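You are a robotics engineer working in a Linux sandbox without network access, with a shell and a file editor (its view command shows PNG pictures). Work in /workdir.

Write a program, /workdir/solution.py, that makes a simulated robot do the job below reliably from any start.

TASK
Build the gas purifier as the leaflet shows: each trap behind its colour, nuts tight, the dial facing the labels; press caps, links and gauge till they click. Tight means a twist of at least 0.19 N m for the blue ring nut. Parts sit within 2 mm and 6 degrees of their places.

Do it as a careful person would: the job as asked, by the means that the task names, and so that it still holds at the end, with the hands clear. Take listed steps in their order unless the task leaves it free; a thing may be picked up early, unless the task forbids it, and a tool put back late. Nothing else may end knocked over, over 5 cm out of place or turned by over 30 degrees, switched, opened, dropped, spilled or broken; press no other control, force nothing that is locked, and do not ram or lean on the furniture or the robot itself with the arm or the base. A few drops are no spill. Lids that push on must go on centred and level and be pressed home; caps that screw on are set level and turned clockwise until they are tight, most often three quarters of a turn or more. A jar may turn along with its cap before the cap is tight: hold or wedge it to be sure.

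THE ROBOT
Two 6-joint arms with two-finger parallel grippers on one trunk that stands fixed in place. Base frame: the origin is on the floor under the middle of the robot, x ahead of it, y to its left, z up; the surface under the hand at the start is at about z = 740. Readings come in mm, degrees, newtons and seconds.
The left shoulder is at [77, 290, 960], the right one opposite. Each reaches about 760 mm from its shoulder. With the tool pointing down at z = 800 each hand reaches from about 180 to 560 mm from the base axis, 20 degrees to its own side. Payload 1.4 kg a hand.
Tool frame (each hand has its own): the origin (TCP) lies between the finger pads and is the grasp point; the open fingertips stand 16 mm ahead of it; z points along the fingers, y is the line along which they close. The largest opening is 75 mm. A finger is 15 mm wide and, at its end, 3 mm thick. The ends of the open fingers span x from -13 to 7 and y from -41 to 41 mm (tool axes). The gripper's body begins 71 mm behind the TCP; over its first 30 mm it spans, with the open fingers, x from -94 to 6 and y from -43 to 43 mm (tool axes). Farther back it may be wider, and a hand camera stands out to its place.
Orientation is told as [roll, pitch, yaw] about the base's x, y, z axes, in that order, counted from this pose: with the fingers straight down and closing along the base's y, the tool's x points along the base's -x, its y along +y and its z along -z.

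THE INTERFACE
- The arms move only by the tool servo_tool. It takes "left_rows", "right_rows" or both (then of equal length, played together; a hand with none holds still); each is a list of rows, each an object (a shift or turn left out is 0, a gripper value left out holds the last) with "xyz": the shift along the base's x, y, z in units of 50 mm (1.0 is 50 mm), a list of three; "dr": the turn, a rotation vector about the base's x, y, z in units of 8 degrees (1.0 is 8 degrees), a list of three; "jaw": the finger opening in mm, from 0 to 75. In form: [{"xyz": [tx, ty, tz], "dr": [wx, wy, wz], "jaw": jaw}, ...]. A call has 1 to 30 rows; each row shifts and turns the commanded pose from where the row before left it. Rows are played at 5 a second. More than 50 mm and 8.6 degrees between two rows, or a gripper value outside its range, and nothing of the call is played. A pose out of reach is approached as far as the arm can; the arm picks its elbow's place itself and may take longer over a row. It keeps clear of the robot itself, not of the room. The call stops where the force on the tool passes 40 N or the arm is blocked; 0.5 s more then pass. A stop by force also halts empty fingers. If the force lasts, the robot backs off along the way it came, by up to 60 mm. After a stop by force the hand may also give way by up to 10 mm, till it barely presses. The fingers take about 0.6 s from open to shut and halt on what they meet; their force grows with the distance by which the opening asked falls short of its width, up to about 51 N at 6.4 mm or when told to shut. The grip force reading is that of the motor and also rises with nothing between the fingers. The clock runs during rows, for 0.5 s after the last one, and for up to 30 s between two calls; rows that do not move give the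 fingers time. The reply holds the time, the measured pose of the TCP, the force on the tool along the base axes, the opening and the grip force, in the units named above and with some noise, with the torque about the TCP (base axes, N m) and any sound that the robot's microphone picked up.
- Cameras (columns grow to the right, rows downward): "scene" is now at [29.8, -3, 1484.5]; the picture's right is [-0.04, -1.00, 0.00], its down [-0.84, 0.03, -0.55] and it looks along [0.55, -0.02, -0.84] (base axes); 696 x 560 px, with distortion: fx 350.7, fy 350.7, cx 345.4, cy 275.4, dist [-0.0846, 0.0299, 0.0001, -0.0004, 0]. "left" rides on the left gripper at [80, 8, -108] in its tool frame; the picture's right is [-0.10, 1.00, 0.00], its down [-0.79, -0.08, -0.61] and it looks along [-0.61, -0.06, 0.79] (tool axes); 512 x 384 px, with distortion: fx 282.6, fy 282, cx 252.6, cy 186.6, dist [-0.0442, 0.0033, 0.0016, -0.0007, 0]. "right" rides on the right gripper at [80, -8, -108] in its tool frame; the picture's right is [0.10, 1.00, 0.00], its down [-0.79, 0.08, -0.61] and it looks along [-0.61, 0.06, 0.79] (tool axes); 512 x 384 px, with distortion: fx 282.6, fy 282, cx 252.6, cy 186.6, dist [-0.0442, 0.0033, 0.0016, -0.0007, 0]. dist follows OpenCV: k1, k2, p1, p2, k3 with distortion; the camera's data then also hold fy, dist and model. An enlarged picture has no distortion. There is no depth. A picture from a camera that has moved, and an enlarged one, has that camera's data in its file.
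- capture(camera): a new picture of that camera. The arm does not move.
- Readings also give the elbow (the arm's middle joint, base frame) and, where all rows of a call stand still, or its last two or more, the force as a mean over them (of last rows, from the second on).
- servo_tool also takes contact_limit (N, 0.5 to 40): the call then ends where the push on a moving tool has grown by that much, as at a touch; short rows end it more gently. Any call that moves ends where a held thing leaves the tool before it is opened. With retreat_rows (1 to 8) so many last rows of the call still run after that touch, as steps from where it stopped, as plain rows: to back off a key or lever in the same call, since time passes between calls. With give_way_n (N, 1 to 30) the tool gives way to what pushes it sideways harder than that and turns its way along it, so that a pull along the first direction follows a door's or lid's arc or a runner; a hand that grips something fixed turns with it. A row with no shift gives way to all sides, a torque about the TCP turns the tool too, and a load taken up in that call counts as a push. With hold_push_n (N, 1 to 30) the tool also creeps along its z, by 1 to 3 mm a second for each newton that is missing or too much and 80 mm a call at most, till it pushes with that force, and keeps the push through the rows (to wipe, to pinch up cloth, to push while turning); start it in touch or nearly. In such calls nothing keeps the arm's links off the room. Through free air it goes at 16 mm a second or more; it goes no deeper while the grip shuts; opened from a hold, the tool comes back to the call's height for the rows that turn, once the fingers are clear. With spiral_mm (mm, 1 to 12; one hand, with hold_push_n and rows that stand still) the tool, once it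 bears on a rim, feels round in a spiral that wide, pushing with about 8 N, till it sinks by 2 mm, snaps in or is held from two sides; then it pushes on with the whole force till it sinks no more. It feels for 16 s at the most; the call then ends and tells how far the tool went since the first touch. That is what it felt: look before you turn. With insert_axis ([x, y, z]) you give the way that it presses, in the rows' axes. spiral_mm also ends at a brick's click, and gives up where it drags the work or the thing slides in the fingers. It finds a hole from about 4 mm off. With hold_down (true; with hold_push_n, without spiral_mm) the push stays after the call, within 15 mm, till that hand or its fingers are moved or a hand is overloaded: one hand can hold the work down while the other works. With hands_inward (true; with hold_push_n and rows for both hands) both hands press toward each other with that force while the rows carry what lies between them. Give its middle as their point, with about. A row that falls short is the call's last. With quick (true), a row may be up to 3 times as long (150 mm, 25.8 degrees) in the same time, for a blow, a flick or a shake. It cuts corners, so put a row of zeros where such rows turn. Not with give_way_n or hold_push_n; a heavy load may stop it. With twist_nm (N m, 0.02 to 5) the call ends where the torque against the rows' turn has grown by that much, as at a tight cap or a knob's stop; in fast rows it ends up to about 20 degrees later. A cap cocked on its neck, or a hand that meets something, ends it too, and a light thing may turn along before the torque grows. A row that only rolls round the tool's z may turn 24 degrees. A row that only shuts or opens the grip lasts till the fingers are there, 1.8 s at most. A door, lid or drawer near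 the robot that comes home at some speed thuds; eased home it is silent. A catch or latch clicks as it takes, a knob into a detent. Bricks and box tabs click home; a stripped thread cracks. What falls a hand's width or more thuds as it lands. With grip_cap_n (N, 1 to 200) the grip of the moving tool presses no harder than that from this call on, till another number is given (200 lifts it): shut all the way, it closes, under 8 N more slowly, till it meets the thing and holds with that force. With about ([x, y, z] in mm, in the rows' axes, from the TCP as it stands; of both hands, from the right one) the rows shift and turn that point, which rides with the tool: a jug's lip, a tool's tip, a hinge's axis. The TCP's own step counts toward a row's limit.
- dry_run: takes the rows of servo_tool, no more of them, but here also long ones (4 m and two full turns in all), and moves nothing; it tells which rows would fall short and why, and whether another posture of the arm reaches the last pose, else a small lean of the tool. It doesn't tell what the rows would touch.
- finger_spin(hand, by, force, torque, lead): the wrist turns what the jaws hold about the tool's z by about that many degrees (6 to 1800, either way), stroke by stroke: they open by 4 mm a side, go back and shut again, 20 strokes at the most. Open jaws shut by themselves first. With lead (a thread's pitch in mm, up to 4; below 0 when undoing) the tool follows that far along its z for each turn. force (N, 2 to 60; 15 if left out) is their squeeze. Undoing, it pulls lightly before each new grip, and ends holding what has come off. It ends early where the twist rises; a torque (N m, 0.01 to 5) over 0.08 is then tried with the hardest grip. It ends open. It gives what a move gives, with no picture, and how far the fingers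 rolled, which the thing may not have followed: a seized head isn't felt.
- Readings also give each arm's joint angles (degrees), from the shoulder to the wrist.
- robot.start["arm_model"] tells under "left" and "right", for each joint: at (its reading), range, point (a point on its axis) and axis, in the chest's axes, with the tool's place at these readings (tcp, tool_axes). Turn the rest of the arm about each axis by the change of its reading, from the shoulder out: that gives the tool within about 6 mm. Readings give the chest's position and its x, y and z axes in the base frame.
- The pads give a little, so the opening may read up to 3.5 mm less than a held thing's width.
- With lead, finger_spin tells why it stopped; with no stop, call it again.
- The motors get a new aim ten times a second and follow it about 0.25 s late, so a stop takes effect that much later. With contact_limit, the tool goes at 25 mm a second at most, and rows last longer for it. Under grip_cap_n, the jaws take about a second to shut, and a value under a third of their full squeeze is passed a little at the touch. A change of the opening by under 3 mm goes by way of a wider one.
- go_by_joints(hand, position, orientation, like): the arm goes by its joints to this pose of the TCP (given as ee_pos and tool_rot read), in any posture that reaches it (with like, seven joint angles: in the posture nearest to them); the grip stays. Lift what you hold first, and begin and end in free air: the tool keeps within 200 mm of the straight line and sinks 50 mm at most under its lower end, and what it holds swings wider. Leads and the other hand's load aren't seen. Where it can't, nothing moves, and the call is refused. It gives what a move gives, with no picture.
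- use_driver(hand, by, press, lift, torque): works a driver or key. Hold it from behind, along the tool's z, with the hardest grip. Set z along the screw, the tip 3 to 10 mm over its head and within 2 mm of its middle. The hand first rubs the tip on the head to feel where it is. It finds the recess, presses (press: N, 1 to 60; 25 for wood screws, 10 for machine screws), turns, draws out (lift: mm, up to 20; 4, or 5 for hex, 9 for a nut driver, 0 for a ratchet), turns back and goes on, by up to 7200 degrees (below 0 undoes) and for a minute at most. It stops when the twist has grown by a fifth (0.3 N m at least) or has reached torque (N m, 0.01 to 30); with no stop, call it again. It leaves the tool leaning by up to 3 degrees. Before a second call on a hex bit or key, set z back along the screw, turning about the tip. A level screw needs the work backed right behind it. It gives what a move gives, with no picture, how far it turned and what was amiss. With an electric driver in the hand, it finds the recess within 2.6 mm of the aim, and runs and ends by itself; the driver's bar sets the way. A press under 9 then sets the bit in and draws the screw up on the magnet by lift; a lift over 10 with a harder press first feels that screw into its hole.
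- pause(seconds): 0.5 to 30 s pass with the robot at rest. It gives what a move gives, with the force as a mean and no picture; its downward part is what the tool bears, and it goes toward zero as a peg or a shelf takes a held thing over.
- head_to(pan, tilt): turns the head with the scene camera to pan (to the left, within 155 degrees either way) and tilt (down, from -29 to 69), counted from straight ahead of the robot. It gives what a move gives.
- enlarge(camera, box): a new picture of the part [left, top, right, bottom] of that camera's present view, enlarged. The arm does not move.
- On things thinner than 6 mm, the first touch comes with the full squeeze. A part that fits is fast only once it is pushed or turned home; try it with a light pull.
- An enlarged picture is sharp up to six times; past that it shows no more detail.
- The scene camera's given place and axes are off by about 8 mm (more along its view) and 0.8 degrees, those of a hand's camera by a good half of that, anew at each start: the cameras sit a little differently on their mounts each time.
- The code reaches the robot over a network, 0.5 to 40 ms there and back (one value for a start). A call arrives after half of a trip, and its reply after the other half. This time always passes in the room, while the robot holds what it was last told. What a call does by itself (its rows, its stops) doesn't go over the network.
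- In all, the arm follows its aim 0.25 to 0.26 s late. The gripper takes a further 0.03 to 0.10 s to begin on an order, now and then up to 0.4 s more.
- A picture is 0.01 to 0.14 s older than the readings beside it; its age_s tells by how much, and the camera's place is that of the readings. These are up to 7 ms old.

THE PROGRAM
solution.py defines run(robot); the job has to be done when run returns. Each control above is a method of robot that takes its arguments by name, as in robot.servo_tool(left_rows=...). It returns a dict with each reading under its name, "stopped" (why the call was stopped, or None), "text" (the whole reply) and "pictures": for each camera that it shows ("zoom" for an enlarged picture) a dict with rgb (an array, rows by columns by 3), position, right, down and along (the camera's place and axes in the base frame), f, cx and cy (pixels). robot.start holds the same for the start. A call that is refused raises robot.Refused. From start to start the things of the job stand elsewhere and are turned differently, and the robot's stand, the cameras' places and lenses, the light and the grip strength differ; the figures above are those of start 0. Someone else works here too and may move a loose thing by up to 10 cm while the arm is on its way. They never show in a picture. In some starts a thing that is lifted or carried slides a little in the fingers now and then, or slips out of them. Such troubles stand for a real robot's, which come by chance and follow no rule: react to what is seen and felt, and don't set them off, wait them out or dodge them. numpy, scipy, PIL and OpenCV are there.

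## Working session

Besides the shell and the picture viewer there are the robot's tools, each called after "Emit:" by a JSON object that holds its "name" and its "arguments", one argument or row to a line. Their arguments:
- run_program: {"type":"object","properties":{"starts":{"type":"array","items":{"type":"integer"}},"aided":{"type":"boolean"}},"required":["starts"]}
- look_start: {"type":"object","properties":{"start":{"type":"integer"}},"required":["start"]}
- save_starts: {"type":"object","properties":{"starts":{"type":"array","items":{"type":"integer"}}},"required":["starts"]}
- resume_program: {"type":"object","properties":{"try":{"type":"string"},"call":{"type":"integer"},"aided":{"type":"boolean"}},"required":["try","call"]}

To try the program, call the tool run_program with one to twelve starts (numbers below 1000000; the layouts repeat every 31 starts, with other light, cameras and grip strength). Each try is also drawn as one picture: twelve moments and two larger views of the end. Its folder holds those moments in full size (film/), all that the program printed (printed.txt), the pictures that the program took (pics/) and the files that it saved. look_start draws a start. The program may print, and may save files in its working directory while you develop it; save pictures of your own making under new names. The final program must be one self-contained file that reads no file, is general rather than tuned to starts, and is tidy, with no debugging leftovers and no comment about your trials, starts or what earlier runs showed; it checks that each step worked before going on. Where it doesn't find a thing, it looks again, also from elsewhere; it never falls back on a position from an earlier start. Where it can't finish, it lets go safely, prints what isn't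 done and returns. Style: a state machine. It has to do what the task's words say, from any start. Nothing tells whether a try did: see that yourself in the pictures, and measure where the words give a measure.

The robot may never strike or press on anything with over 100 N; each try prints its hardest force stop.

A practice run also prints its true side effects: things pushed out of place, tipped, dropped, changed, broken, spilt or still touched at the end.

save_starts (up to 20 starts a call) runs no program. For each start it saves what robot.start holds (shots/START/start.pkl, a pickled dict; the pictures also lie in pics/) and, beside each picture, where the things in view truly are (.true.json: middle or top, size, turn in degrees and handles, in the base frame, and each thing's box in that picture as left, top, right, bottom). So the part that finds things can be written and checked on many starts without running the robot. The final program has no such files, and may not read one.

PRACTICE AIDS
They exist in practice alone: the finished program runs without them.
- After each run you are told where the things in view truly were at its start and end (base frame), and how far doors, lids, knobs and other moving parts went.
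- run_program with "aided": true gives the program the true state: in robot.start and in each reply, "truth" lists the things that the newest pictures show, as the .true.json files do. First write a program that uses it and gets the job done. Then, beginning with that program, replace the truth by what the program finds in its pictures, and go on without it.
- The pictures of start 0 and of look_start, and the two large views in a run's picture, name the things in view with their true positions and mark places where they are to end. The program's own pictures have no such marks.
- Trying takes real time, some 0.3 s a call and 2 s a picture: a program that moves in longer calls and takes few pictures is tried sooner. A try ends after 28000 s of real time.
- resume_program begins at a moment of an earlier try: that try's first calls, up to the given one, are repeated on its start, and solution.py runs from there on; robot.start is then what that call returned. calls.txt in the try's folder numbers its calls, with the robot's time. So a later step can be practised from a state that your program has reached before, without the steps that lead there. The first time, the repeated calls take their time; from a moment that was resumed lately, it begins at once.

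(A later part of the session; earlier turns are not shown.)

```bash
cd /workdir; cat src/80_builder*
```

```text
# ---------------------------------------------------------------- the state machine

THREAD, NUT_TRAVEL, TIGHT = 1.5, 4.5, 0.5
MOST_SETBACKS, MOST_MOVES, MOST_DABS = 12, 14, 20


class State(Enum):
    SURVEY = auto()
    LOOK = auto()
    CALIBRATE = auto()
    CHOOSE = auto()
    INSPECT = auto()
    SEARCH = auto()
    APPROACH = auto()
    GRASP = auto()
    SLIDE = auto()
    CARRY = auto()
    SET_DOWN = auto()
    INSERT = auto()
    PRESS = auto()
    RELEASE = auto()
    CHECK = auto()
    TIGHTEN = auto()
    RECOVER = auto()
    FINISH = auto()
    END = auto()


DEEDS = {State.APPROACH: "take", State.GRASP: "take", State.CARRY: "fit", State.INSERT: "fit", State.PRESS: "fit",
         State.CHECK: "fit", State.TIGHTEN: "turn"}


def way_out(tool):
    """The direction nearest to straight up in which open fingers come off a thing."""
    return unit(EZ - tool[2, 1] * tool[:3, 1])


def round_about(thing, factor):
    return thing.middle + factor * (thing.corners - thing.middle)


class Hunch:
    """Where an opening may lie round its measured place; the doubt is greatest along the camera's line of sight."""
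    REACH, STEP = 4.5, 0.25

    def __init__(self, sight):
        ticks = np.arange(-self.REACH, self.REACH + 0.01, self.STEP)
        self.spots = np.stack(np.meshgrid(ticks, ticks), -1)
        spread = 0.75 ** 2 * np.eye(2) + 1.8 ** 2 * np.outer(sight[:2], sight[:2])
        self.chance = np.exp(-0.5 * np.sum(self.spots @ np.linalg.inv(spread) * self.spots, -1))

    def rule_out(self, spot):
        self.chance *= 1 - 0.8 * np.exp(-np.sum((self.spots - spot) ** 2, -1))

    def best(self):
        return self.spots.reshape(-1, 2)[cv2.GaussianBlur(self.chance, (0, 0), 0.8 / self.STEP).argmax()]


class Builder:
    """Builds the purifier. Each state is the method of its name, which returns the next state or raises a Setback."""

    def __init__(self, robot):
        self.link = Link(robot)
        self.arms = [Arm(self.link, side) for side in ("left", "right")]
        self.scene = Scene(self.link)
        self.planner = Planner(self.scene, self.arms)
        self.steps = leaflet()
        self.unsure, self.prepared, self.plate_goal = list(self.arms), False, None
        self.move, self.grip, self.bias = None, np.eye(4), np.zeros(3)
        self.setbacks, self.moves, self.trouble, self.inspected = 0, 0, "", True

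    def run(self, state=State.SURVEY):
        while state is not State.END:
            try:
                state = getattr(self, state.name.lower())()
            except (Setback, ValueError, IndexError, cv2.error) as setback:
                state = self.note(state, setback)

    def note(self, state, setback):
        """Counts a setback and makes the grasp that led to it dearer."""
        self.setbacks, self.trouble = self.setbacks + 1, str(setback)
        self.inspected = state is State.INSPECT
        if state in DEEDS:
            move = self.move
            self.planner.grudge(move.thing.kind, DEEDS[state])[self.arms.index(move.arm), move.grasp] += 0.6
        return State.RECOVER if self.setbacks < 2 * MOST_SETBACKS else State.FINISH

    def pending(self):
        """The jobs of the leaflet's first unfinished step: one that is begun first, then the farthest."""
        jobs = next(filter(None, ([job for job in step if not job.done] for step in self.steps)), [])
        return sorted(jobs, key=lambda job: (not job.thing, -(self.scene.plate.pose @ job.seat)[0, 3]))

    def accept(self, job, thing):
        """Counts a part as sitting at its seat."""
        job.thing = thing
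        self.scene.fitted.append(thing)
        return State.LOOK if job.kind is NUT else self.complete(job)

    def complete(self, job):
        job.done, self.setbacks, self.moves = True, 0, 0
        self.planner.grudges.clear()
        return State.LOOK

    # ---- what is in the hand

    @property
    def load(self):
        """The held thing, at the pose that follows from the hand's."""
        thing = self.move.thing
        thing.pose = self.move.arm.tool @ self.grip
        return thing

    def hold(self, move):
        self.planner.carried, self.scene.held = move, [move.thing] if move else []
        self.link.sounds.clear()

    def gripping(self):
        return -5 < self.move.arm.gap - self.move.thing.kind.widths[self.move.grasp] < 2 and self.move.arm.gap > 3

    def clicked(self):
        return any("snap" in sound or "click" in sound for sound in self.link.sounds)

    def see_load(self, mm, degrees):
        """Measures how the held thing sits in the fingers, where it may have shifted and turned by so much."""
        if not self.gripping():
            raise Setback(f"the {self.load.kind.name} has slipped")
        tool, view = self.move.arm.tool, self.move.arm.look(round_about(self.load, 1.25 + max(mm) / 25))
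        edges = visible_edges(view, [self.load.body], self.scene.screens(view, self.load))
        fit = seek([(view, *edges)], carry(tool, 9 * EZ), belief(mm, degrees, tool[:3, :3]))
        if fit.score > 0.25:
            self.grip = inverse(tool) @ fit.motion @ tool @ self.grip
        return fit.score

    def miss(self):
        """By how much the held thing is off its goal, as the hand's camera sees it: a shift and a turn."""
        scene, job = self.scene, self.move.job
        self.see_load((1.5, 0.3, 1.5), (1, 1.5, 0.3))
        landmarks = scene.landmarks(*scene.loose, *scene.boards) if job else scene.landmarks()
        if not self.move.arm.fix(landmarks, [self.load.body]) and job:
            raise Setback("the plate is not where it was")
        return screw_of(self.load.pose @ inverse(self.move.goal), self.move.goal[:3, 3])

    def tool_for(self, height):
        """The tool's pose that brings the held thing to a height above its goal, as straight as the joints allow."""
        arm, goal = self.move.arm, shift(self.bias + height * EZ) @ self.move.goal
        askew = turn_of((self.move.thing.kind.grasps[self.move.grasp] @ self.grip)[:3, :3])
        for share in np.linspace(0, 1, 6):
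            left = np.r_[share * askew[:2], askew[2] * (1 if self.move.thing.kind.round else share)]
            T = goal @ pose(turn(left)) @ inverse(self.grip)
            if leeway(arm.joints_for(T)) > DEG:
                break
        return T

    def push(self, force):
        """Presses the held thing down with a force."""
        arm = self.move.arm
        path = [arm.joints_for(shift(0, 0, -1) @ arm.tool)] * 3
        arm.follow(path, arm.loads(path, -force * EZ, carry(self.grip, 5 * EZ)), rest=1)

    def let_go(self, spare, height):
        arm = self.move.arm
        arm.relax()
        arm.open(arm.gap + 1 + spare)
        self.hold(None)
        arm.glide(shift(12 * way_out(arm.tool)) @ arm.tool, 6)
        arm.rise(height - 12)

    def view_from(self, arm, point, distance, elevation, aside):
        """Turns a hand's camera on a point, from as near to the given distance and direction as it can."""
        azimuth, room = heading(point - arm.root) + aside * arm.sign * DEG, self.scene.room()
        axes = leaning_hand(azimuth, (70 - elevation) * DEG)
        sight = turn(azimuth * EZ) @ turn(elevation * DEG * EY) @ EX
        for extra in range(0, 200, 20):
            T = shift(point - distance * sight + extra * EZ - carry(axes, arm.mount[:3, 3])) @ axes
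            q = np.clip(arm.joints_for(T), LOWEST + 5 * DEG, HIGHEST - 5 * DEG)
            if clearance(arm.balls(q, arm.gap), room.floors + room.solids) > 35:
                break
        arm.travel(room, q)
        arm.play((), rest=1)
        return arm.fix(self.scene.landmarks())

    # ---- states

    def survey(self):
        for arm in self.arms:
            arm.sweep([arm.home])
        self.scene.survey()
        return State.LOOK

    def look(self):
        scene, carried = self.scene, self.planner.carried
        if carried:
            carried.arm.travel(scene.room(), carried.arm.above(carried.tool, 130), carry(self.grip, carried.thing.kind.corners))
        for arm in () if carried else self.arms:
            arm.park(scene.room())
        scene.update(carried.arm.screens() if carried else ())
        for tower in zip(*self.steps[1:4]):
            if tower[0].done and not tower[-1].done and not scene.still_there(scene.view, copy(tower[0].thing)):
                for job in tower:
                    scene.fitted = [thing for thing in scene.fitted if thing is not job.thing]
                    job.thing, job.done, job.turned = None, False, 0.0
                raise Setback(f"the {tower[0].kind.name} has left its socket")
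        return State.CALIBRATE if self.unsure and not carried else State.CHOOSE

    def calibrate(self):
        """Learns where an arm's hand truly is, from views of the plate and of the board on its side."""
        arm, plate = self.unsure[0], self.scene.plate
        board = min(self.scene.boards + [plate], key=lambda thing: norm(thing.middle - arm.root))
        arm.forget()
        arm.open(WIDEST)
        swerve = 12 * np.sin(2.0 * self.setbacks)
        fingers, found = arm.find_fingers(), []
        for thing, *where in ((plate, 340, 62, 0), (board, 300, 66, 20), (board, 280, 42, -25), (plate, 270, 45, -25),
                              (plate, 260, 55, 30)):
            found.append(self.view_from(arm, thing.middle, *np.add(where, (0, 0, swerve))))
            fingers = fingers or arm.find_fingers()
        if not (fingers and sum(map(bool, found)) >= 4):
            raise Setback(f"the {arm.side} hand's camera does not find the plate")
        self.unsure.remove(arm)
        arm.park(self.scene.room())
        return State.CALIBRATE if self.unsure else State.CHOOSE

    def choose(self):
        planner, jobs = self.planner, self.pending()
        self.moves += 1
        spent = self.setbacks >= MOST_SETBACKS or self.moves > MOST_MOVES + self.setbacks
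        if planner.carried:
            thing = planner.carried.thing
            move = planner.fit(jobs[0]) if thing.kind is jobs[0].kind and self.prepared and not spent else None
            move = move or planner.aside(thing, [])
            if not move:
                raise Setback(f"no place for the {thing.kind.name} is in reach")
            self.move = move
            return State.CARRY
        if not jobs or spent:
            return State.FINISH
        if not self.inspected and any(job.kind in self.scene.missing() for job in jobs):
            return State.INSPECT
        move = None if self.prepared else self.preparation()
        for job in jobs:
            if job.thing and not move:
                move = planner.tighten(job)
            move = move or (None if job.thing else planner.fit(job))
        if not move and any(job.kind in self.scene.missing() for job in jobs):
            return State.SEARCH
        move = move or planner.unblock(jobs[0])
        if not move:
            raise Setback(f"no hand can get at the {jobs[0].kind.name}")
        self.move, move.arm.aim = move, None
        return State.TIGHTEN if move.stroke else State.APPROACH

    def preparation(self):
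        """Before the build: slides the plate into easy reach, and brings out parts that would get shut in."""
        if self.plate_goal is None:
            self.plate_goal = self.planner.plate_goal()
        move = (self.plate_goal is not None and self.planner.drag(self.plate_goal)) or self.planner.fetch_early()
        self.prepared = not move or self.moves > MOST_MOVES - 5
        return move

    def inspect(self):
        """Looks whether a lost part has landed at or on one of its seats."""
        scene, self.inspected = self.scene, True
        for job in self.pending():
            if job.kind in scene.missing() and not job.thing:
                seated = Thing(job.kind, scene.plate.pose @ job.seat)
                arm = min(self.arms, key=lambda arm: norm(arm.root - scene.plate.middle))
                self.view_from(arm, seated.middle + job.entry / 2 * EZ, 230, 55, 0)
                perched = Thing(job.kind, shift(0, 0, job.entry) @ seated.pose)
                view = arm.look(np.vstack([round_about(seated, 1.8), round_about(perched, 1.8)]))
                thing = best_of([scene.leaning([scene.view, view], copy(guess)) for guess in (seated, perched)])[0]
                if thing.merit > 0.27:
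                    if norm(thing.middle - seated.middle) < 4 and thing.pose[2, 2] > np.cos(6 * DEG) and not job.clicks:
                        return self.accept(job, seated)
                    thing.examined = True
                    scene.loose.append(thing)
        return State.LOOK

    def search(self):
        """Looks for missing parts with the hands' cameras, from several sides."""
        scene = self.scene
        count = len(scene.loose)
        for arm in self.arms:
            places = [scene.plate.middle + (x, 60 * arm.sign, 0) for x in (80, -60)]
            for place, aside in product(places + [(x, 380 * arm.sign, TABLE) for x in (450, 650)], (-30, 30)):
                view = self.view_from(arm, np.array(place), 260, 58, aside)
                scene.search(view or arm.look())
                if len(scene.loose) > count:
                    return State.LOOK
            arm.park(scene.room())
        raise Setback("not found: " + ", ".join(kind.name for kind in scene.missing()))

    def approach(self):
        """Brings the open hand over a thing and measures it from there."""
        scene, move = self.scene, self.move
        arm, thing, kind = move.arm, move.thing, move.thing.kind
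        height = 40 + max(thing.corners[:, 2].max() - move.tool[2, 3] - 10, 0)
        arm.open(kind.widths[move.grasp] + PICK_SPARE)
        arm.travel(scene.room(), arm.above(move.tool, height))
        arm.play((), rest=1)
        wide, before = arm.fix(scene.landmarks()), thing.pose
        if kind is SOCKET:
            if not wide:
                raise Setback("the plate is not where it was")
            return State.GRASP
        if not thing.examined and not (thing.upright and thing.merit > 0.4):
            scene.reconsider(arm.look(round_about(thing, 2), 1.4), thing)
            thing.examined = True
            if thing.merit > 0.2 and norm(screw_of(thing.pose @ inverse(before), thing.middle) / np.repeat([6, 8 * DEG], 3)) > 1:
                return State.LOOK
        view = arm.look(round_about(thing, 1.5))
        prior = belief((3, 3, 1.2), (0.3, 0.3, 0.1 if kind.round else 5) if thing.upright else 2.5)
        fit = seek([(view, *visible_edges(view, [thing.body], scene.screens(view, thing)))], thing.middle, prior)
        if fit.score < 0.25:
            scene.loose.remove(thing)
            raise Setback(f"the {kind.name} is not where it was")
        thing.pose = fit.motion @ thing.pose
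        move.tool = thing.pose @ inverse(before) @ move.tool
        return State.GRASP

    def grasp(self):
        move = self.move
        arm, thing = move.arm, move.thing
        if abs(move.tool[2, 1]) > 0.2:
            arm.glide(shift(18 * way_out(move.tool)) @ move.tool, 10)
        arm.glide(move.tool, 10, rest=1)
        landed = inverse(arm.tool) @ move.tool
        arm.shut()
        if not self.gripping():
            raise Setback(f"the fingers missed the {thing.kind.name}")
        self.grip = shift(landed[0, 3], 0, landed[2, 3]) @ inverse(thing.kind.grasps[move.grasp])
        if thing.kind is SOCKET:
            return State.SLIDE
        height = self.planner.lift(thing)
        self.scene.loose.remove(thing)
        self.hold(move)
        arm.rise(height)
        return State.CARRY

    def slide(self):
        """Drags the plate by a socket."""
        arm = self.move.arm
        goal = self.move.goal @ inverse(self.scene.plate.pose) @ arm.tool
        for force in (8, 9, 10, 11, 12, 13):
            way = goal[:3, 3] - arm.tool[:3, 3]
            if norm(way) < 8:
                break
            path = arm.line(goal, 4)
            arm.follow(path, arm.loads(path, force * unit(way), 13 * EZ), rest=1)
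        self.let_go(PICK_SPARE, 45)
        self.plate_goal = None
        return State.LOOK

    def carry(self):
        """Brings the held thing over its goal; one that sits badly in the fingers has to be taken anew."""
        move, room = self.move, self.scene.room()
        arm, job, self.bias = move.arm, move.job, np.zeros(3)
        self.hold(move)
        arm.travel(room, arm.above(self.tool_for(job.entry if job else 0), HOVER), carry(self.grip, move.thing.kind.corners))
        arm.play((), rest=1)
        seen = self.see_load((2.5, 0.5, 2.5), (4, 4, 1.5)) > 0.45 or self.see_load((5, 0.5, 6), (4, 15, 3)) > 0.25
        self.miss()
        if job:
            q = arm.joints_for(self.tool_for(job.release))
            if not seen or clearance(arm.balls(q, arm.gap), room.solids) < (0.5 if job.kind is SEAL else -2):
                move.job = None
                raise Setback(f"the {job.kind.name} sits badly in the fingers")
        return State.INSERT if job else State.SET_DOWN

    def set_down(self):
        arm, thing = self.move.arm, self.move.thing
        arm.run_up(self.tool_for(6))
        lean = self.miss()[3:] * (1, 1, 0)
        arm.run_up(about(self.move.goal[:3, 3], turn(-lean)) @ self.tool_for(6), 9)
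        self.miss()
        T = self.load.pose
        self.let_go(PICK_SPARE + 6, 45 + max(thing.corners[:, 2].max() - arm.tool[2, 3] - 10, 0))
        thing.pose, thing.examined = shift(*(T - self.move.goal)[:2, 3], 0) @ self.move.goal, False
        self.scene.loose.append(thing)
        return State.LOOK

    def insert(self):
        """Dabs the part at its seat, correcting what the camera sees it miss by, till it goes in."""
        arm, job = self.move.arm, self.move.job
        hunch = Hunch(unit(self.load.middle - (arm.tool @ arm.mount)[:3, 3]))
        arm.run_up(self.tool_for(job.entry + 4))
        self.bias -= 0.7 * np.clip(self.miss()[:3] - (job.entry + 4) * EZ, -4, 4)
        for _ in range(MOST_DABS):
            aim = hunch.best()
            arm.run_up(shift(*aim, 0) @ self.tool_for(job.entry + 4), 7 + job.entry - job.caught)
            if job.clicks and self.clicked():
                return State.RELEASE
            miss = self.miss()
            if miss[2] < job.caught and norm(miss[:2]) < 3.5:
                break
            hunch.rule_out(miss[:2])
            self.bias[:2] -= 0.5 * np.clip(miss[:2] - aim, -4, 4)
        else:
            raise Setback(f"the {job.kind.name} does not go in")
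        if job.caught - job.release > 8:
            arm.glide(self.tool_for(job.release), 6, rest=1)
        return State.PRESS if job.clicks else State.RELEASE

    def press(self):
        for force in (3, 5, 7, 9, 12, 15, 18, 20):
            self.push(force)
            if self.clicked():
                return State.RELEASE
        raise Setback(f"the {self.move.job.kind.name} does not click")

    def release(self):
        self.let_go(PLACE_SPARE + 2, 40)
        return State.CHECK

    def check(self):
        """Looks whether the part that was let go sits at its seat."""
        scene, move = self.scene, self.move
        arm, job, thing = move.arm, move.job, move.thing
        thing.pose = move.goal
        arm.play((), rest=1)
        arm.fix(scene.landmarks(*scene.loose, *scene.boards), [thing.body])
        view = arm.look(round_about(thing, 1.5))
        fit = seek([(view, *visible_edges(view, [thing.body], scene.screens(view, thing)))], move.goal[:3, 3],
                   belief((0.3, 0.3, 3), (3, 3, 0.1 if job.kind.round else 3)))
        off = screw_of(fit.motion, move.goal[:3, 3])
        if not job.clicks and (fit.score < 0.2 or off[2] > 4 or norm(off[3:]) > 8 * DEG):
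            raise Setback(f"the {job.kind.name} does not sit at its seat")
        return self.accept(job, thing)

    def tighten(self):
        """Turns a nut clockwise, stroke by stroke, till it resists at the beginning of a stroke."""
        scene, move = self.scene, self.move
        arm, job, nut = move.arm, move.job, move.thing
        opening, landmarks = NUT.widths[move.grasp] + PLACE_SPARE + 2, scene.landmarks(nut, *scene.loose, *scene.boards)

        def tool(angle):
            return shift(0, 0, nut.pose[2, 3] - move.goal[2, 3]) @ about(nut.middle, turn(-angle * EZ)) @ move.tool

        def swing_round(begin, end):
            angles = np.linspace(begin, end, int(abs(end - begin) / (7 * DEG)) + 2)[1:]
            arm.follow(arm.joints_for(np.array([tool(angle) for angle in angles])))

        angle = move.stroke / 2
        arm.open(opening)
        arm.travel(scene.room(), arm.above(tool(angle), 110))
        for height in (30, 0):
            if not arm.fix(landmarks, [nut.body]) and not height:
                raise Setback("the plate is not where it was")
            arm.glide(shift(0, 0, height) @ tool(angle), 10, rest=1)
        resisted = 0
        while resisted < 2:
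            if job.turned > 2 * np.pi * (NUT_TRAVEL / THREAD + 2 + self.setbacks):
                raise Setback("the nut does not get tight")
            swing_round(angle, 0)
            arm.open(0)
            if not self.gripping():
                raise Setback("the fingers missed the nut")
            angle, twist = 0.0, 0.0
            while angle < move.stroke and twist < TIGHT:
                step = min((4 if twist > TIGHT / 2 or resisted else 10) * DEG, move.stroke - angle + 1e-9)
                swing_round(angle, angle + step)
                angle, twist = angle + step, arm.reading("moment")[2]
            job.turned += max(angle - 5 * DEG, DEG)
            resisted = resisted + 1 if twist >= TIGHT else 0
            nut.pose[2, 3] = TABLE + job.seat[2, 3] - min(THREAD * job.turned / (2 * np.pi), NUT_TRAVEL)
            arm.follow([arm.q] * (3 if resisted else 1), jaw=opening)
        swing_round(angle, move.stroke / 2)
        arm.rise(110)
        return self.complete(job)

    def recover(self):
        """Takes the strain off the arms, lets go of what is not carried, and backs away upward."""
        if not self.scene.furniture and not self.scene.loose and not self.scene.fitted:
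            return State.SURVEY if self.setbacks < 3 else State.FINISH
        if self.planner.carried and self.move.job and self.move.job.clicks and self.clicked():
            return State.RELEASE
        for arm in self.arms:
            if norm(arm.q - arm.home) > 8 * DEG:
                arm.take_aim()
                if self.planner.carried and not self.gripping():
                    self.hold(None)
                if not self.planner.carried and not arm.jaw:
                    arm.open(max(arm.gap, self.move.thing.kind.widths[self.move.grasp]) + PLACE_SPARE)
                arm.rise(np.clip(TABLE + (230 if self.planner.carried else 150) - arm.tool[2, 3], 10, 130))
        return State.LOOK

    def finish(self):
        """Leaves the hands empty and clear, and tells what is not done."""
        try:
            if self.planner.carried:
                self.move.arm.lower()
                self.let_go(PICK_SPARE, 60)
            for arm in self.arms if self.scene.plate else ():
                arm.park(self.scene.room())
        except Setback as setback:
            print(f"The hands could not be taken clear: {setback}.")
        left = [job.kind.name for step in self.steps for job in step if not job.done]
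        print(f"Not done: {', '.join(left)}. Last trouble: {self.trouble}." if left else "The purifier is built.")
        return State.END


def run(robot):
    cv2.setNumThreads(1)
    Builder(robot).run()
```

```bash
cd /workdir; cat src/70_planner* src/55_plan*
```

```text
# ---------------------------------------------------------------- choosing what to do

HOVER, PICK_SPARE, PLACE_SPARE = 22.0, 16.0, 10.0
REGRASP, EASY = 1.5, 3.7


@dataclass(eq=False)
class Job:
    """A place on the plate to fill. Heights count from the seat: where the part enters, is caught and is let go."""
    kind: Kind
    seat: np.ndarray
    entry: float
    caught: float
    release: float = 0.0
    thing: Thing = None
    done: bool = False
    turned: float = 0.0

    @property
    def clicks(self):
        return self.kind in (CAP, LINK, GAUGE)


def leaflet():
    """The steps of the leaflet in their order, each with its jobs."""
    def on_sockets(kinds, z, *heights):
        return [Job(kind, shift(*socket, z), *heights) for kind, socket in zip(kinds, SOCKETS)]

    return [on_sockets([SEAL] * 3, 28, 10, 8.7, 8.7), on_sockets(TRAPS, 33, 6, 3), on_sockets([SLEEVE] * 3, 38, 85, 80, 2),
            on_sockets([NUT] * 3, 32, 82, 76, 20), on_sockets([CAP] * 3, 119, 9, 5),
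            [Job(LINK, shift(x, PORTS[0][1], 22), 10, 6) for x in (-42, 42)], [Job(GAUGE, shift(*PORTS[0], 22), 10, 6)]]


@dataclass
class Move:
    """An arm takes a thing with a grasp and brings it to a goal: its job's seat, or a free place if there is no job.

    With a stroke, it turns the thing at its goal instead, by that angle at a time."""
    cost: float
    arm: Arm
    thing: Thing
    grasp: int
    tool: np.ndarray
    goal: np.ndarray
    job: Job
    stroke: float = 0.0


def cheapest(options):
    return min((option for option in options if option and option.cost < np.inf), key=lambda option: option.cost,
               default=None)


class Planner:
    def __init__(self, scene, arms):
        self.scene, self.arms = scene, arms
        self.grudges, self.carried = {}, None

    def grudge(self, kind, deed):
        """Extra costs, by arm and grasp, of what has been tried in vain."""
        return self.grudges.setdefault((kind, deed), np.zeros((len(self.arms), len(kind.grasps))))

    def holds(self, room, kind, T, rise, spare):
        costs, tools = zip(*(room.holds(arm, kind, T, rise, spare) for arm in self.arms))
        return np.array(costs), np.array(tools)

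    def seatings(self, room, job, plate):
        """The cost of fitting a part with each arm and grasp, and the part's pose at its seat."""
        up = shift(0, 0, job.release)
        costs, tools = self.holds(room, job.kind, up @ plate @ job.seat, job.entry + HOVER - job.release, PLACE_SPARE)
        return costs + self.grudge(job.kind, "fit"), inverse(up) @ tools @ np.linalg.inv(job.kind.grasps)

    def lift(self, thing):
        """How far a thing has to rise to come free of all round it."""
        heights = np.arange(35, 125, 10)
        balls = np.c_[thing.corners, np.zeros(len(thing.corners))] + np.outer(heights, np.r_[EZ, 0])[:, None]
        under = [solid for other in self.scene.fitted if norm((other.middle - thing.middle)[:2]) < 15 for solid in other.solids]
        return heights[np.argmax(clearance(balls, under) > 15)]

    def picks(self, thing, room=None):
        """The cost of taking a thing with each arm and grasp, and the tool's pose for it.

        The hand may stay a little high, and a narrow grasp may come askew, since it draws the thing straight."""
        if self.carried:
            costs = np.full((len(self.arms), len(thing.kind.grasps)), np.inf)
            if thing is self.carried.thing:
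                costs[self.arms.index(self.carried.arm), self.carried.grasp] = 0
            return costs, np.broadcast_to(self.carried.tool, costs.shape + (4, 4))
        kind, room, rise = thing.kind, room or self.scene.room(thing), self.lift(thing) + 10
        liberties = [(np.eye(4), 0.0), (shift(0, 0, 2), 1.0)]
        if not kind.round:
            liberties += [(about(thing.middle, turn(angle * DEG * EZ)), np.where(kind.widths < 25, abs(angle) / 8, np.inf))
                          for angle in (-26, -13, 13, 26)]
        costs, tools = map(np.array, zip(*(self.holds(room, kind, motion @ thing.pose, rise, PICK_SPARE)
                                           for motion, _ in liberties)))
        costs = np.array([cost + extra for cost, (_, extra) in zip(costs, liberties)])
        best = costs.argmin(0), *np.indices(costs.shape[1:])
        return costs[best] + self.grudge(kind, "take"), tools[best]

    def tighten(self, job, room=None, plate=None):
        """The best way to turn a nut at its seat."""
        room, plate = room or self.scene.room(job.thing), self.scene.plate.pose if plate is None else plate
        count, step, T = 72, 5 * DEG, shift(0, 0, -3) @ plate @ job.seat
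        tools = np.array([shift(T[:3, 3]) @ spin(EZ, -i * step) for i in range(count)])[:, None] @ NUT.grasps
        options = []
        for arm, grudge in zip(self.arms, self.grudge(NUT, "turn")):
            worst = costs = room.costs(arm, tools, NUT.widths + PLACE_SPARE, 10) + grudge
            for length in range(1, 19):
                worst = np.maximum(worst, np.roll(costs, -length, 0))
                first, grasp = np.unravel_index(worst.argmin(), worst.shape)
                options.append(Move(worst.min() + 3 * np.log(18 / length), arm, job.thing, grasp, tools[first, grasp], T,
                                    job, length * step))
        return cheapest(option for option in options if option.stroke > 12 * DEG)

    def free_places(self, thing, rests, fence, each):
        """Poses in which a thing can be set down with room round it, near the middle and near each arm."""
        scene, kind = self.scene, thing.kind
        spots = grid(480, 20) + (400, 0, TABLE)
        spots = spots[[scene.inside_table(spot) > kind.radius + 25 and spot[0] < 680 for spot in spots]]
        rim = [scene.floor(spots + step) for step in grid(kind.radius + 5, kind.radius + 5)]
        spots[:, 2] = rim[0]
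        room = clearance(np.c_[spots + 20 * EZ, np.full(len(spots), kind.radius)][:, None], scene.room(thing).solids + fence)
        good = (np.ptp(rim, axis=0) == 0) & (room > 14)
        spots, cramped = spots[good], 3 * (40 - room[good])
        poses = []
        for wish in [(400, 0), (400, 250), (400, -250), (400, 0)] * each * bool(len(spots)):
            spot = spots[np.argmin(norm(spots[:, :2] - wish, axis=1) + cramped)]
            cramped = cramped + 500 * (norm(spots - spot, axis=1) < 70)
            for rest in rests:
                turns = 1 if kind.round and abs(rest[2, 2]) > 0.99 else 8
                foot = shift(spot - np.r_[carry(rest, kind.middle)[:2], carry(rest, kind.corners)[:, 2].min()])
                poses += [about(spot, turn(2 * np.pi * i / turns * EZ)) @ foot @ rest for i in range(turns)]
        return poses

    def stopovers(self, thing, rests, fence=(), each=2):
        """The costs of setting a thing down at free places with each arm and grasp, and its poses there."""
        room, poses = self.scene.room(thing), self.free_places(thing, rests, list(fence), each)
        if not poses:
            raise Setback(f"there is no free place for the {thing.kind.name}")
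        up = shift(0, 0, 1.5)
        costs, tools = map(np.array, zip(*(self.holds(room, thing.kind, up @ T, 45, PICK_SPARE + 4) for T in poses)))
        return costs, inverse(up) @ tools @ np.linalg.inv(thing.kind.grasps)

    def move(self, thing, picks, costs, goals, job):
        """The cheapest move, given the costs and goals by place, arm and grasp."""
        total = picks[0] + costs
        place, arm, grasp = np.unravel_index(total.argmin(), total.shape)
        return Move(total.min(), self.arms[arm], thing, grasp, picks[1][arm, grasp], goals[place, arm, grasp], job)

    def fit(self, job):
        """The next move toward a job: straight to its seat, or to a place where the part is taken anew."""
        scene, options = self.scene, []
        for thing in [self.carried.thing] if self.carried else scene.loose:
            if thing.kind is job.kind:
                picks, (costs, goals) = self.picks(thing), self.seatings(scene.room(thing), job, scene.plate.pose)
                options.append((self.move(thing, picks, 3 * costs[None], goals[None], job), picks, 3 * costs))
        best = cheapest(option[0] for option in options if not self.carried or self.carried.job)
        for rests, each, rounds in (job.kind.steady[:1], 1 + job.kind.round, 1), (job.kind.steady, 1, 1), (job.kind.steady, 1, 2):
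            for direct, picks, onward in sorted(options, key=lambda option: option[1][0].min()):
                if picks[0].min() + onward.min() + REGRASP + 1 < (best.cost if best else np.inf):
                    costs, goals = self.stopovers(direct.thing, rests, each=each)
                    for _ in range(rounds):
                        via = costs + (costs + onward).min((1, 2), keepdims=True) + REGRASP
                        onward = via.min(0)
                    best = cheapest([best, self.move(direct.thing, picks, via, goals, None)])
            if best:
                return best
        return None

    def aside(self, thing, fence):
        """A move that takes a thing out of fenced-off solids."""
        rests = thing.kind.steady[:1 if thing.upright and thing.kind.round else 2]
        return cheapest([self.move(thing, self.picks(thing), *self.stopovers(thing, rests, fence, 1), None)])

    def unblock(self, job):
        """A move that takes away what keeps the hands from a job's seat or from its part."""
        scene = self.scene
        wanted = [thing for thing in scene.loose if thing.kind is job.kind
                  and self.picks(thing, scene.room(*scene.loose))[0].min() < np.inf]
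        blocked = [thing.middle for thing in wanted]
        if self.seatings(scene.room(), job, scene.plate.pose)[0].min() == np.inf or job.thing:
            blocked, wanted = [(scene.plate.pose @ job.seat)[:3, 3]], []
        for spot in blocked:
            for thing in sorted(scene.loose, key=lambda thing: norm(thing.middle - spot) - thing.kind.radius):
                if 1 < norm(thing.middle - spot) < 170:
                    move = self.aside(thing, [drum(170, -200, 200, shift(spot))])
                    if move:
                        return move
        return None

    def room_ahead(self, plate, kind, seat=None):
        """The room without loose parts once the purifier on a plate is built up to a kind, but for one seat."""
        solids = self.scene.furniture + Thing(PLATE, plate).solids
        for step in leaflet():
            solids += [solid for job in step if not np.array_equal(job.seat, seat)
                       for solid in Thing(job.kind, plate @ job.seat).solids]
            if any(job.kind is kind for job in step):
                return Room(self.scene.room().floors, solids)

    def hardship(self, plate, limit):
        """The cost of the hardest job with the plate at a pose; the count ends once it passes the limit."""
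        worst = 0.0
        for job in reversed(sum(leaflet(), [])):
            if job.kind in (NUT, LINK, GAUGE) and worst < limit:
                room = self.room_ahead(plate, job.kind, job.seat)
                worst = max(worst, self.seatings(room, job, plate)[0].min())
                if job.kind is NUT:
                    strokes = self.tighten(job, room, plate)
                    worst = max(worst, strokes.cost / 2 if strokes else np.inf)
        return worst

    def plate_goal(self):
        """The nearest pose to which the plate can slide so that every job is in easy reach; None if it may stay."""
        scene, plate = self.scene, self.scene.plate
        least, goal = self.hardship(plate.pose, 99), None
        rim = np.vstack([np.linspace(a, b, 12) for a, b in pairwise(rectangle(0, 0, 135, 68, 4)[[0, 1, 2, 3, 0]])]
                        + [rectangle(0, -30, 151, 7, 12)])
        fixed, ways = scene.furniture + [board.solids[0] for board in scene.boards], []
        for step in grid(150, 30) if least > 1.2 * EASY else ():
            for angle in np.radians([0, -15, 15, -30, 30]) if step[0] <= 0 else ():
                end = screw(np.r_[step, 0, 0, angle], plate.middle) @ plate.pose
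                balls = np.insert(carry_all(self.slide(end)[1:], rim).reshape(-1, 3), 3, 0, 1)
                if (abs(angle) * 170 < norm(step) and clearance(balls, fixed) > 4
                        and min(map(scene.inside_table, carry(end, rim[::6]))) > 10):
                    crowd = sum(clearance(balls, thing.solids) < 20 for thing in scene.loose)
                    ways.append((norm(step) + 150 * abs(angle) + 40 * crowd, end))
        for _, end in sorted(ways, key=lambda way: way[0]):
            hardship = self.hardship(end, min(least, 99)) if least > EASY else least
            if hardship < least - 0.2:
                least, goal = hardship, end
        return goal

    def slide(self, goal):
        """The plate's poses on its way to a goal."""
        plate = self.scene.plate
        step = screw_of(goal @ inverse(plate.pose), plate.middle)
        return np.array([screw(share * step, plate.middle) @ plate.pose for share in np.linspace(0, 1, 6)])

    def drag(self, goal):
        """The next move toward sliding the plate: first what is in its way is taken aside."""
        scene, way = self.scene, self.slide(goal)
        fence = [slab(175, 95, 0, 150, T) for T in way]
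        socket = Thing(SOCKET, scene.plate.pose @ shift(*SOCKETS[1], 0))
        room = scene.room(scene.plate)
        tools = socket.pose @ SOCKET.turns[:, None] @ SOCKET.grasps
        options = []
        for arm in self.arms:
            costs = Room([scene.plate.solids[0]], scene.plate.solids[1:]).costs(arm, tools, SOCKET.widths + PICK_SPARE, 45)
            costs += np.max([room.costs(arm, T @ inverse(way[0]) @ tools, WIDEST, 45) for T in way], 0)
            best = np.unravel_index(costs.argmin(), costs.shape)
            options.append(Move(costs[best], arm, socket, best[1], tools[best], goal, None))
        for thing in sorted(scene.loose, key=lambda thing: norm(thing.middle - socket.middle)):
            if clearance(np.insert(thing.corners, 3, 0, 1), fence) < 0:
                return self.aside(thing, fence)
        return cheapest(options)

    def fetch_early(self):
        """A move that brings out a part which the purifier would later stand in the way of."""
        scene = self.scene
        for thing in scene.loose:
            later = self.picks(thing, self.room_ahead(scene.plate.pose, thing.kind))[0].min()
            if later > 5 and later > self.picks(thing)[0].min() + 1:
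                move = self.aside(thing, [slab(175, 105, 0, 150, scene.plate.pose)])
                if move:
                    return move
        return None


# ---------------------------------------------------------------- keeping clear

def clearance(balls, solids, enough=40.0):
    """The least distance between each set of balls (x, y, z, radius) and the solids."""
    flat = balls.reshape(-1, 4).astype(np.float32)
    least = np.full(len(flat), enough, np.float32)
    low, high = flat[:, :3] - flat[:, 3:] - enough, flat[:, :3] + flat[:, 3:] + enough
    all_low, all_high = low.min(0, initial=np.inf), high.max(0, initial=-np.inf)
    for T, half_x, half_y, rounding, half_z in solids:
        span = np.abs(T[:3, :3]) @ (half_x + rounding, half_y + rounding, half_z)
        first, last = T[:3, 3] - span, T[:3, 3] + span
        if (first > all_high).any() or (last < all_low).any():
            continue
        near = np.flatnonzero((low[:, 2] < last[2]) & (low[:, 0] < last[0]) & (high[:, 0] > first[0])
                              & (low[:, 1] < last[1]) & (high[:, 1] > first[1]))
        x, y, z = (np.abs(carry(inverse(T), flat[near, :3])) - (half_x, half_y, half_z)).T
        gap = off_corner(off_corner(x, y) - rounding, z)
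        least[near] = np.minimum(least[near], gap - flat[near, 3])
    return least.reshape(balls.shape[:-1]).min(-1, initial=enough)


class Room:
    """What a hand has to keep clear of: floors, which it may come close to, and all other solids."""

    def __init__(self, floors, solids):
        self.floors, self.solids = floors, solids

    def costs(self, arm, tools, gaps, rise):
        """How awkward each tool pose is, with the way straight up from it; infinite where it can't be taken."""
        levels = np.linspace(0, rise, 2 + int(rise / 60))
        q = arm.joints_for(np.array([shift(0, 0, level) @ tools for level in levels]))
        slack = leeway(q).min(0)
        costs = np.full(slack.shape, np.inf)
        able = (slack > 2 * DEG) & (np.abs(tools[..., 2, 1]) < 0.6)
        q, slack, tools = q[:, able], slack[able], tools[able]
        balls = arm.balls(q, np.broadcast_to(gaps, able.shape)[able])
        above, beside = clearance(balls[0], self.floors, 2), clearance(balls, self.solids, 14).min(0)
        costs[able] = (np.where((above > -1) & (beside > 0.5), 0, np.inf) + 3 * (1 - beside / 14) ** 2
                       + (np.arccos(np.clip(-tools[:, 2, 2], -1, 1)) / (40 * DEG)) ** 2
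                       + 2 * np.maximum(1 - slack / (14 * DEG), 0) ** 2 + 3 * tools[:, 2, 1] ** 2
                       + 0.3 * q[0, :, 4] ** 2 + 0.1 * q[0, :, 5] ** 2)
        return costs

    def holds(self, arm, kind, T, rise, spare):
        """For each grasp, the least cost of holding a thing at a pose, and the tool's pose for it."""
        tools = T @ kind.turns[:, None] @ kind.grasps
        costs = self.costs(arm, tools, np.minimum(kind.widths + spare, WIDEST), rise) + kind.costs
        best = costs.argmin(0), np.arange(costs.shape[1])
        return costs[best], tools[best]
```

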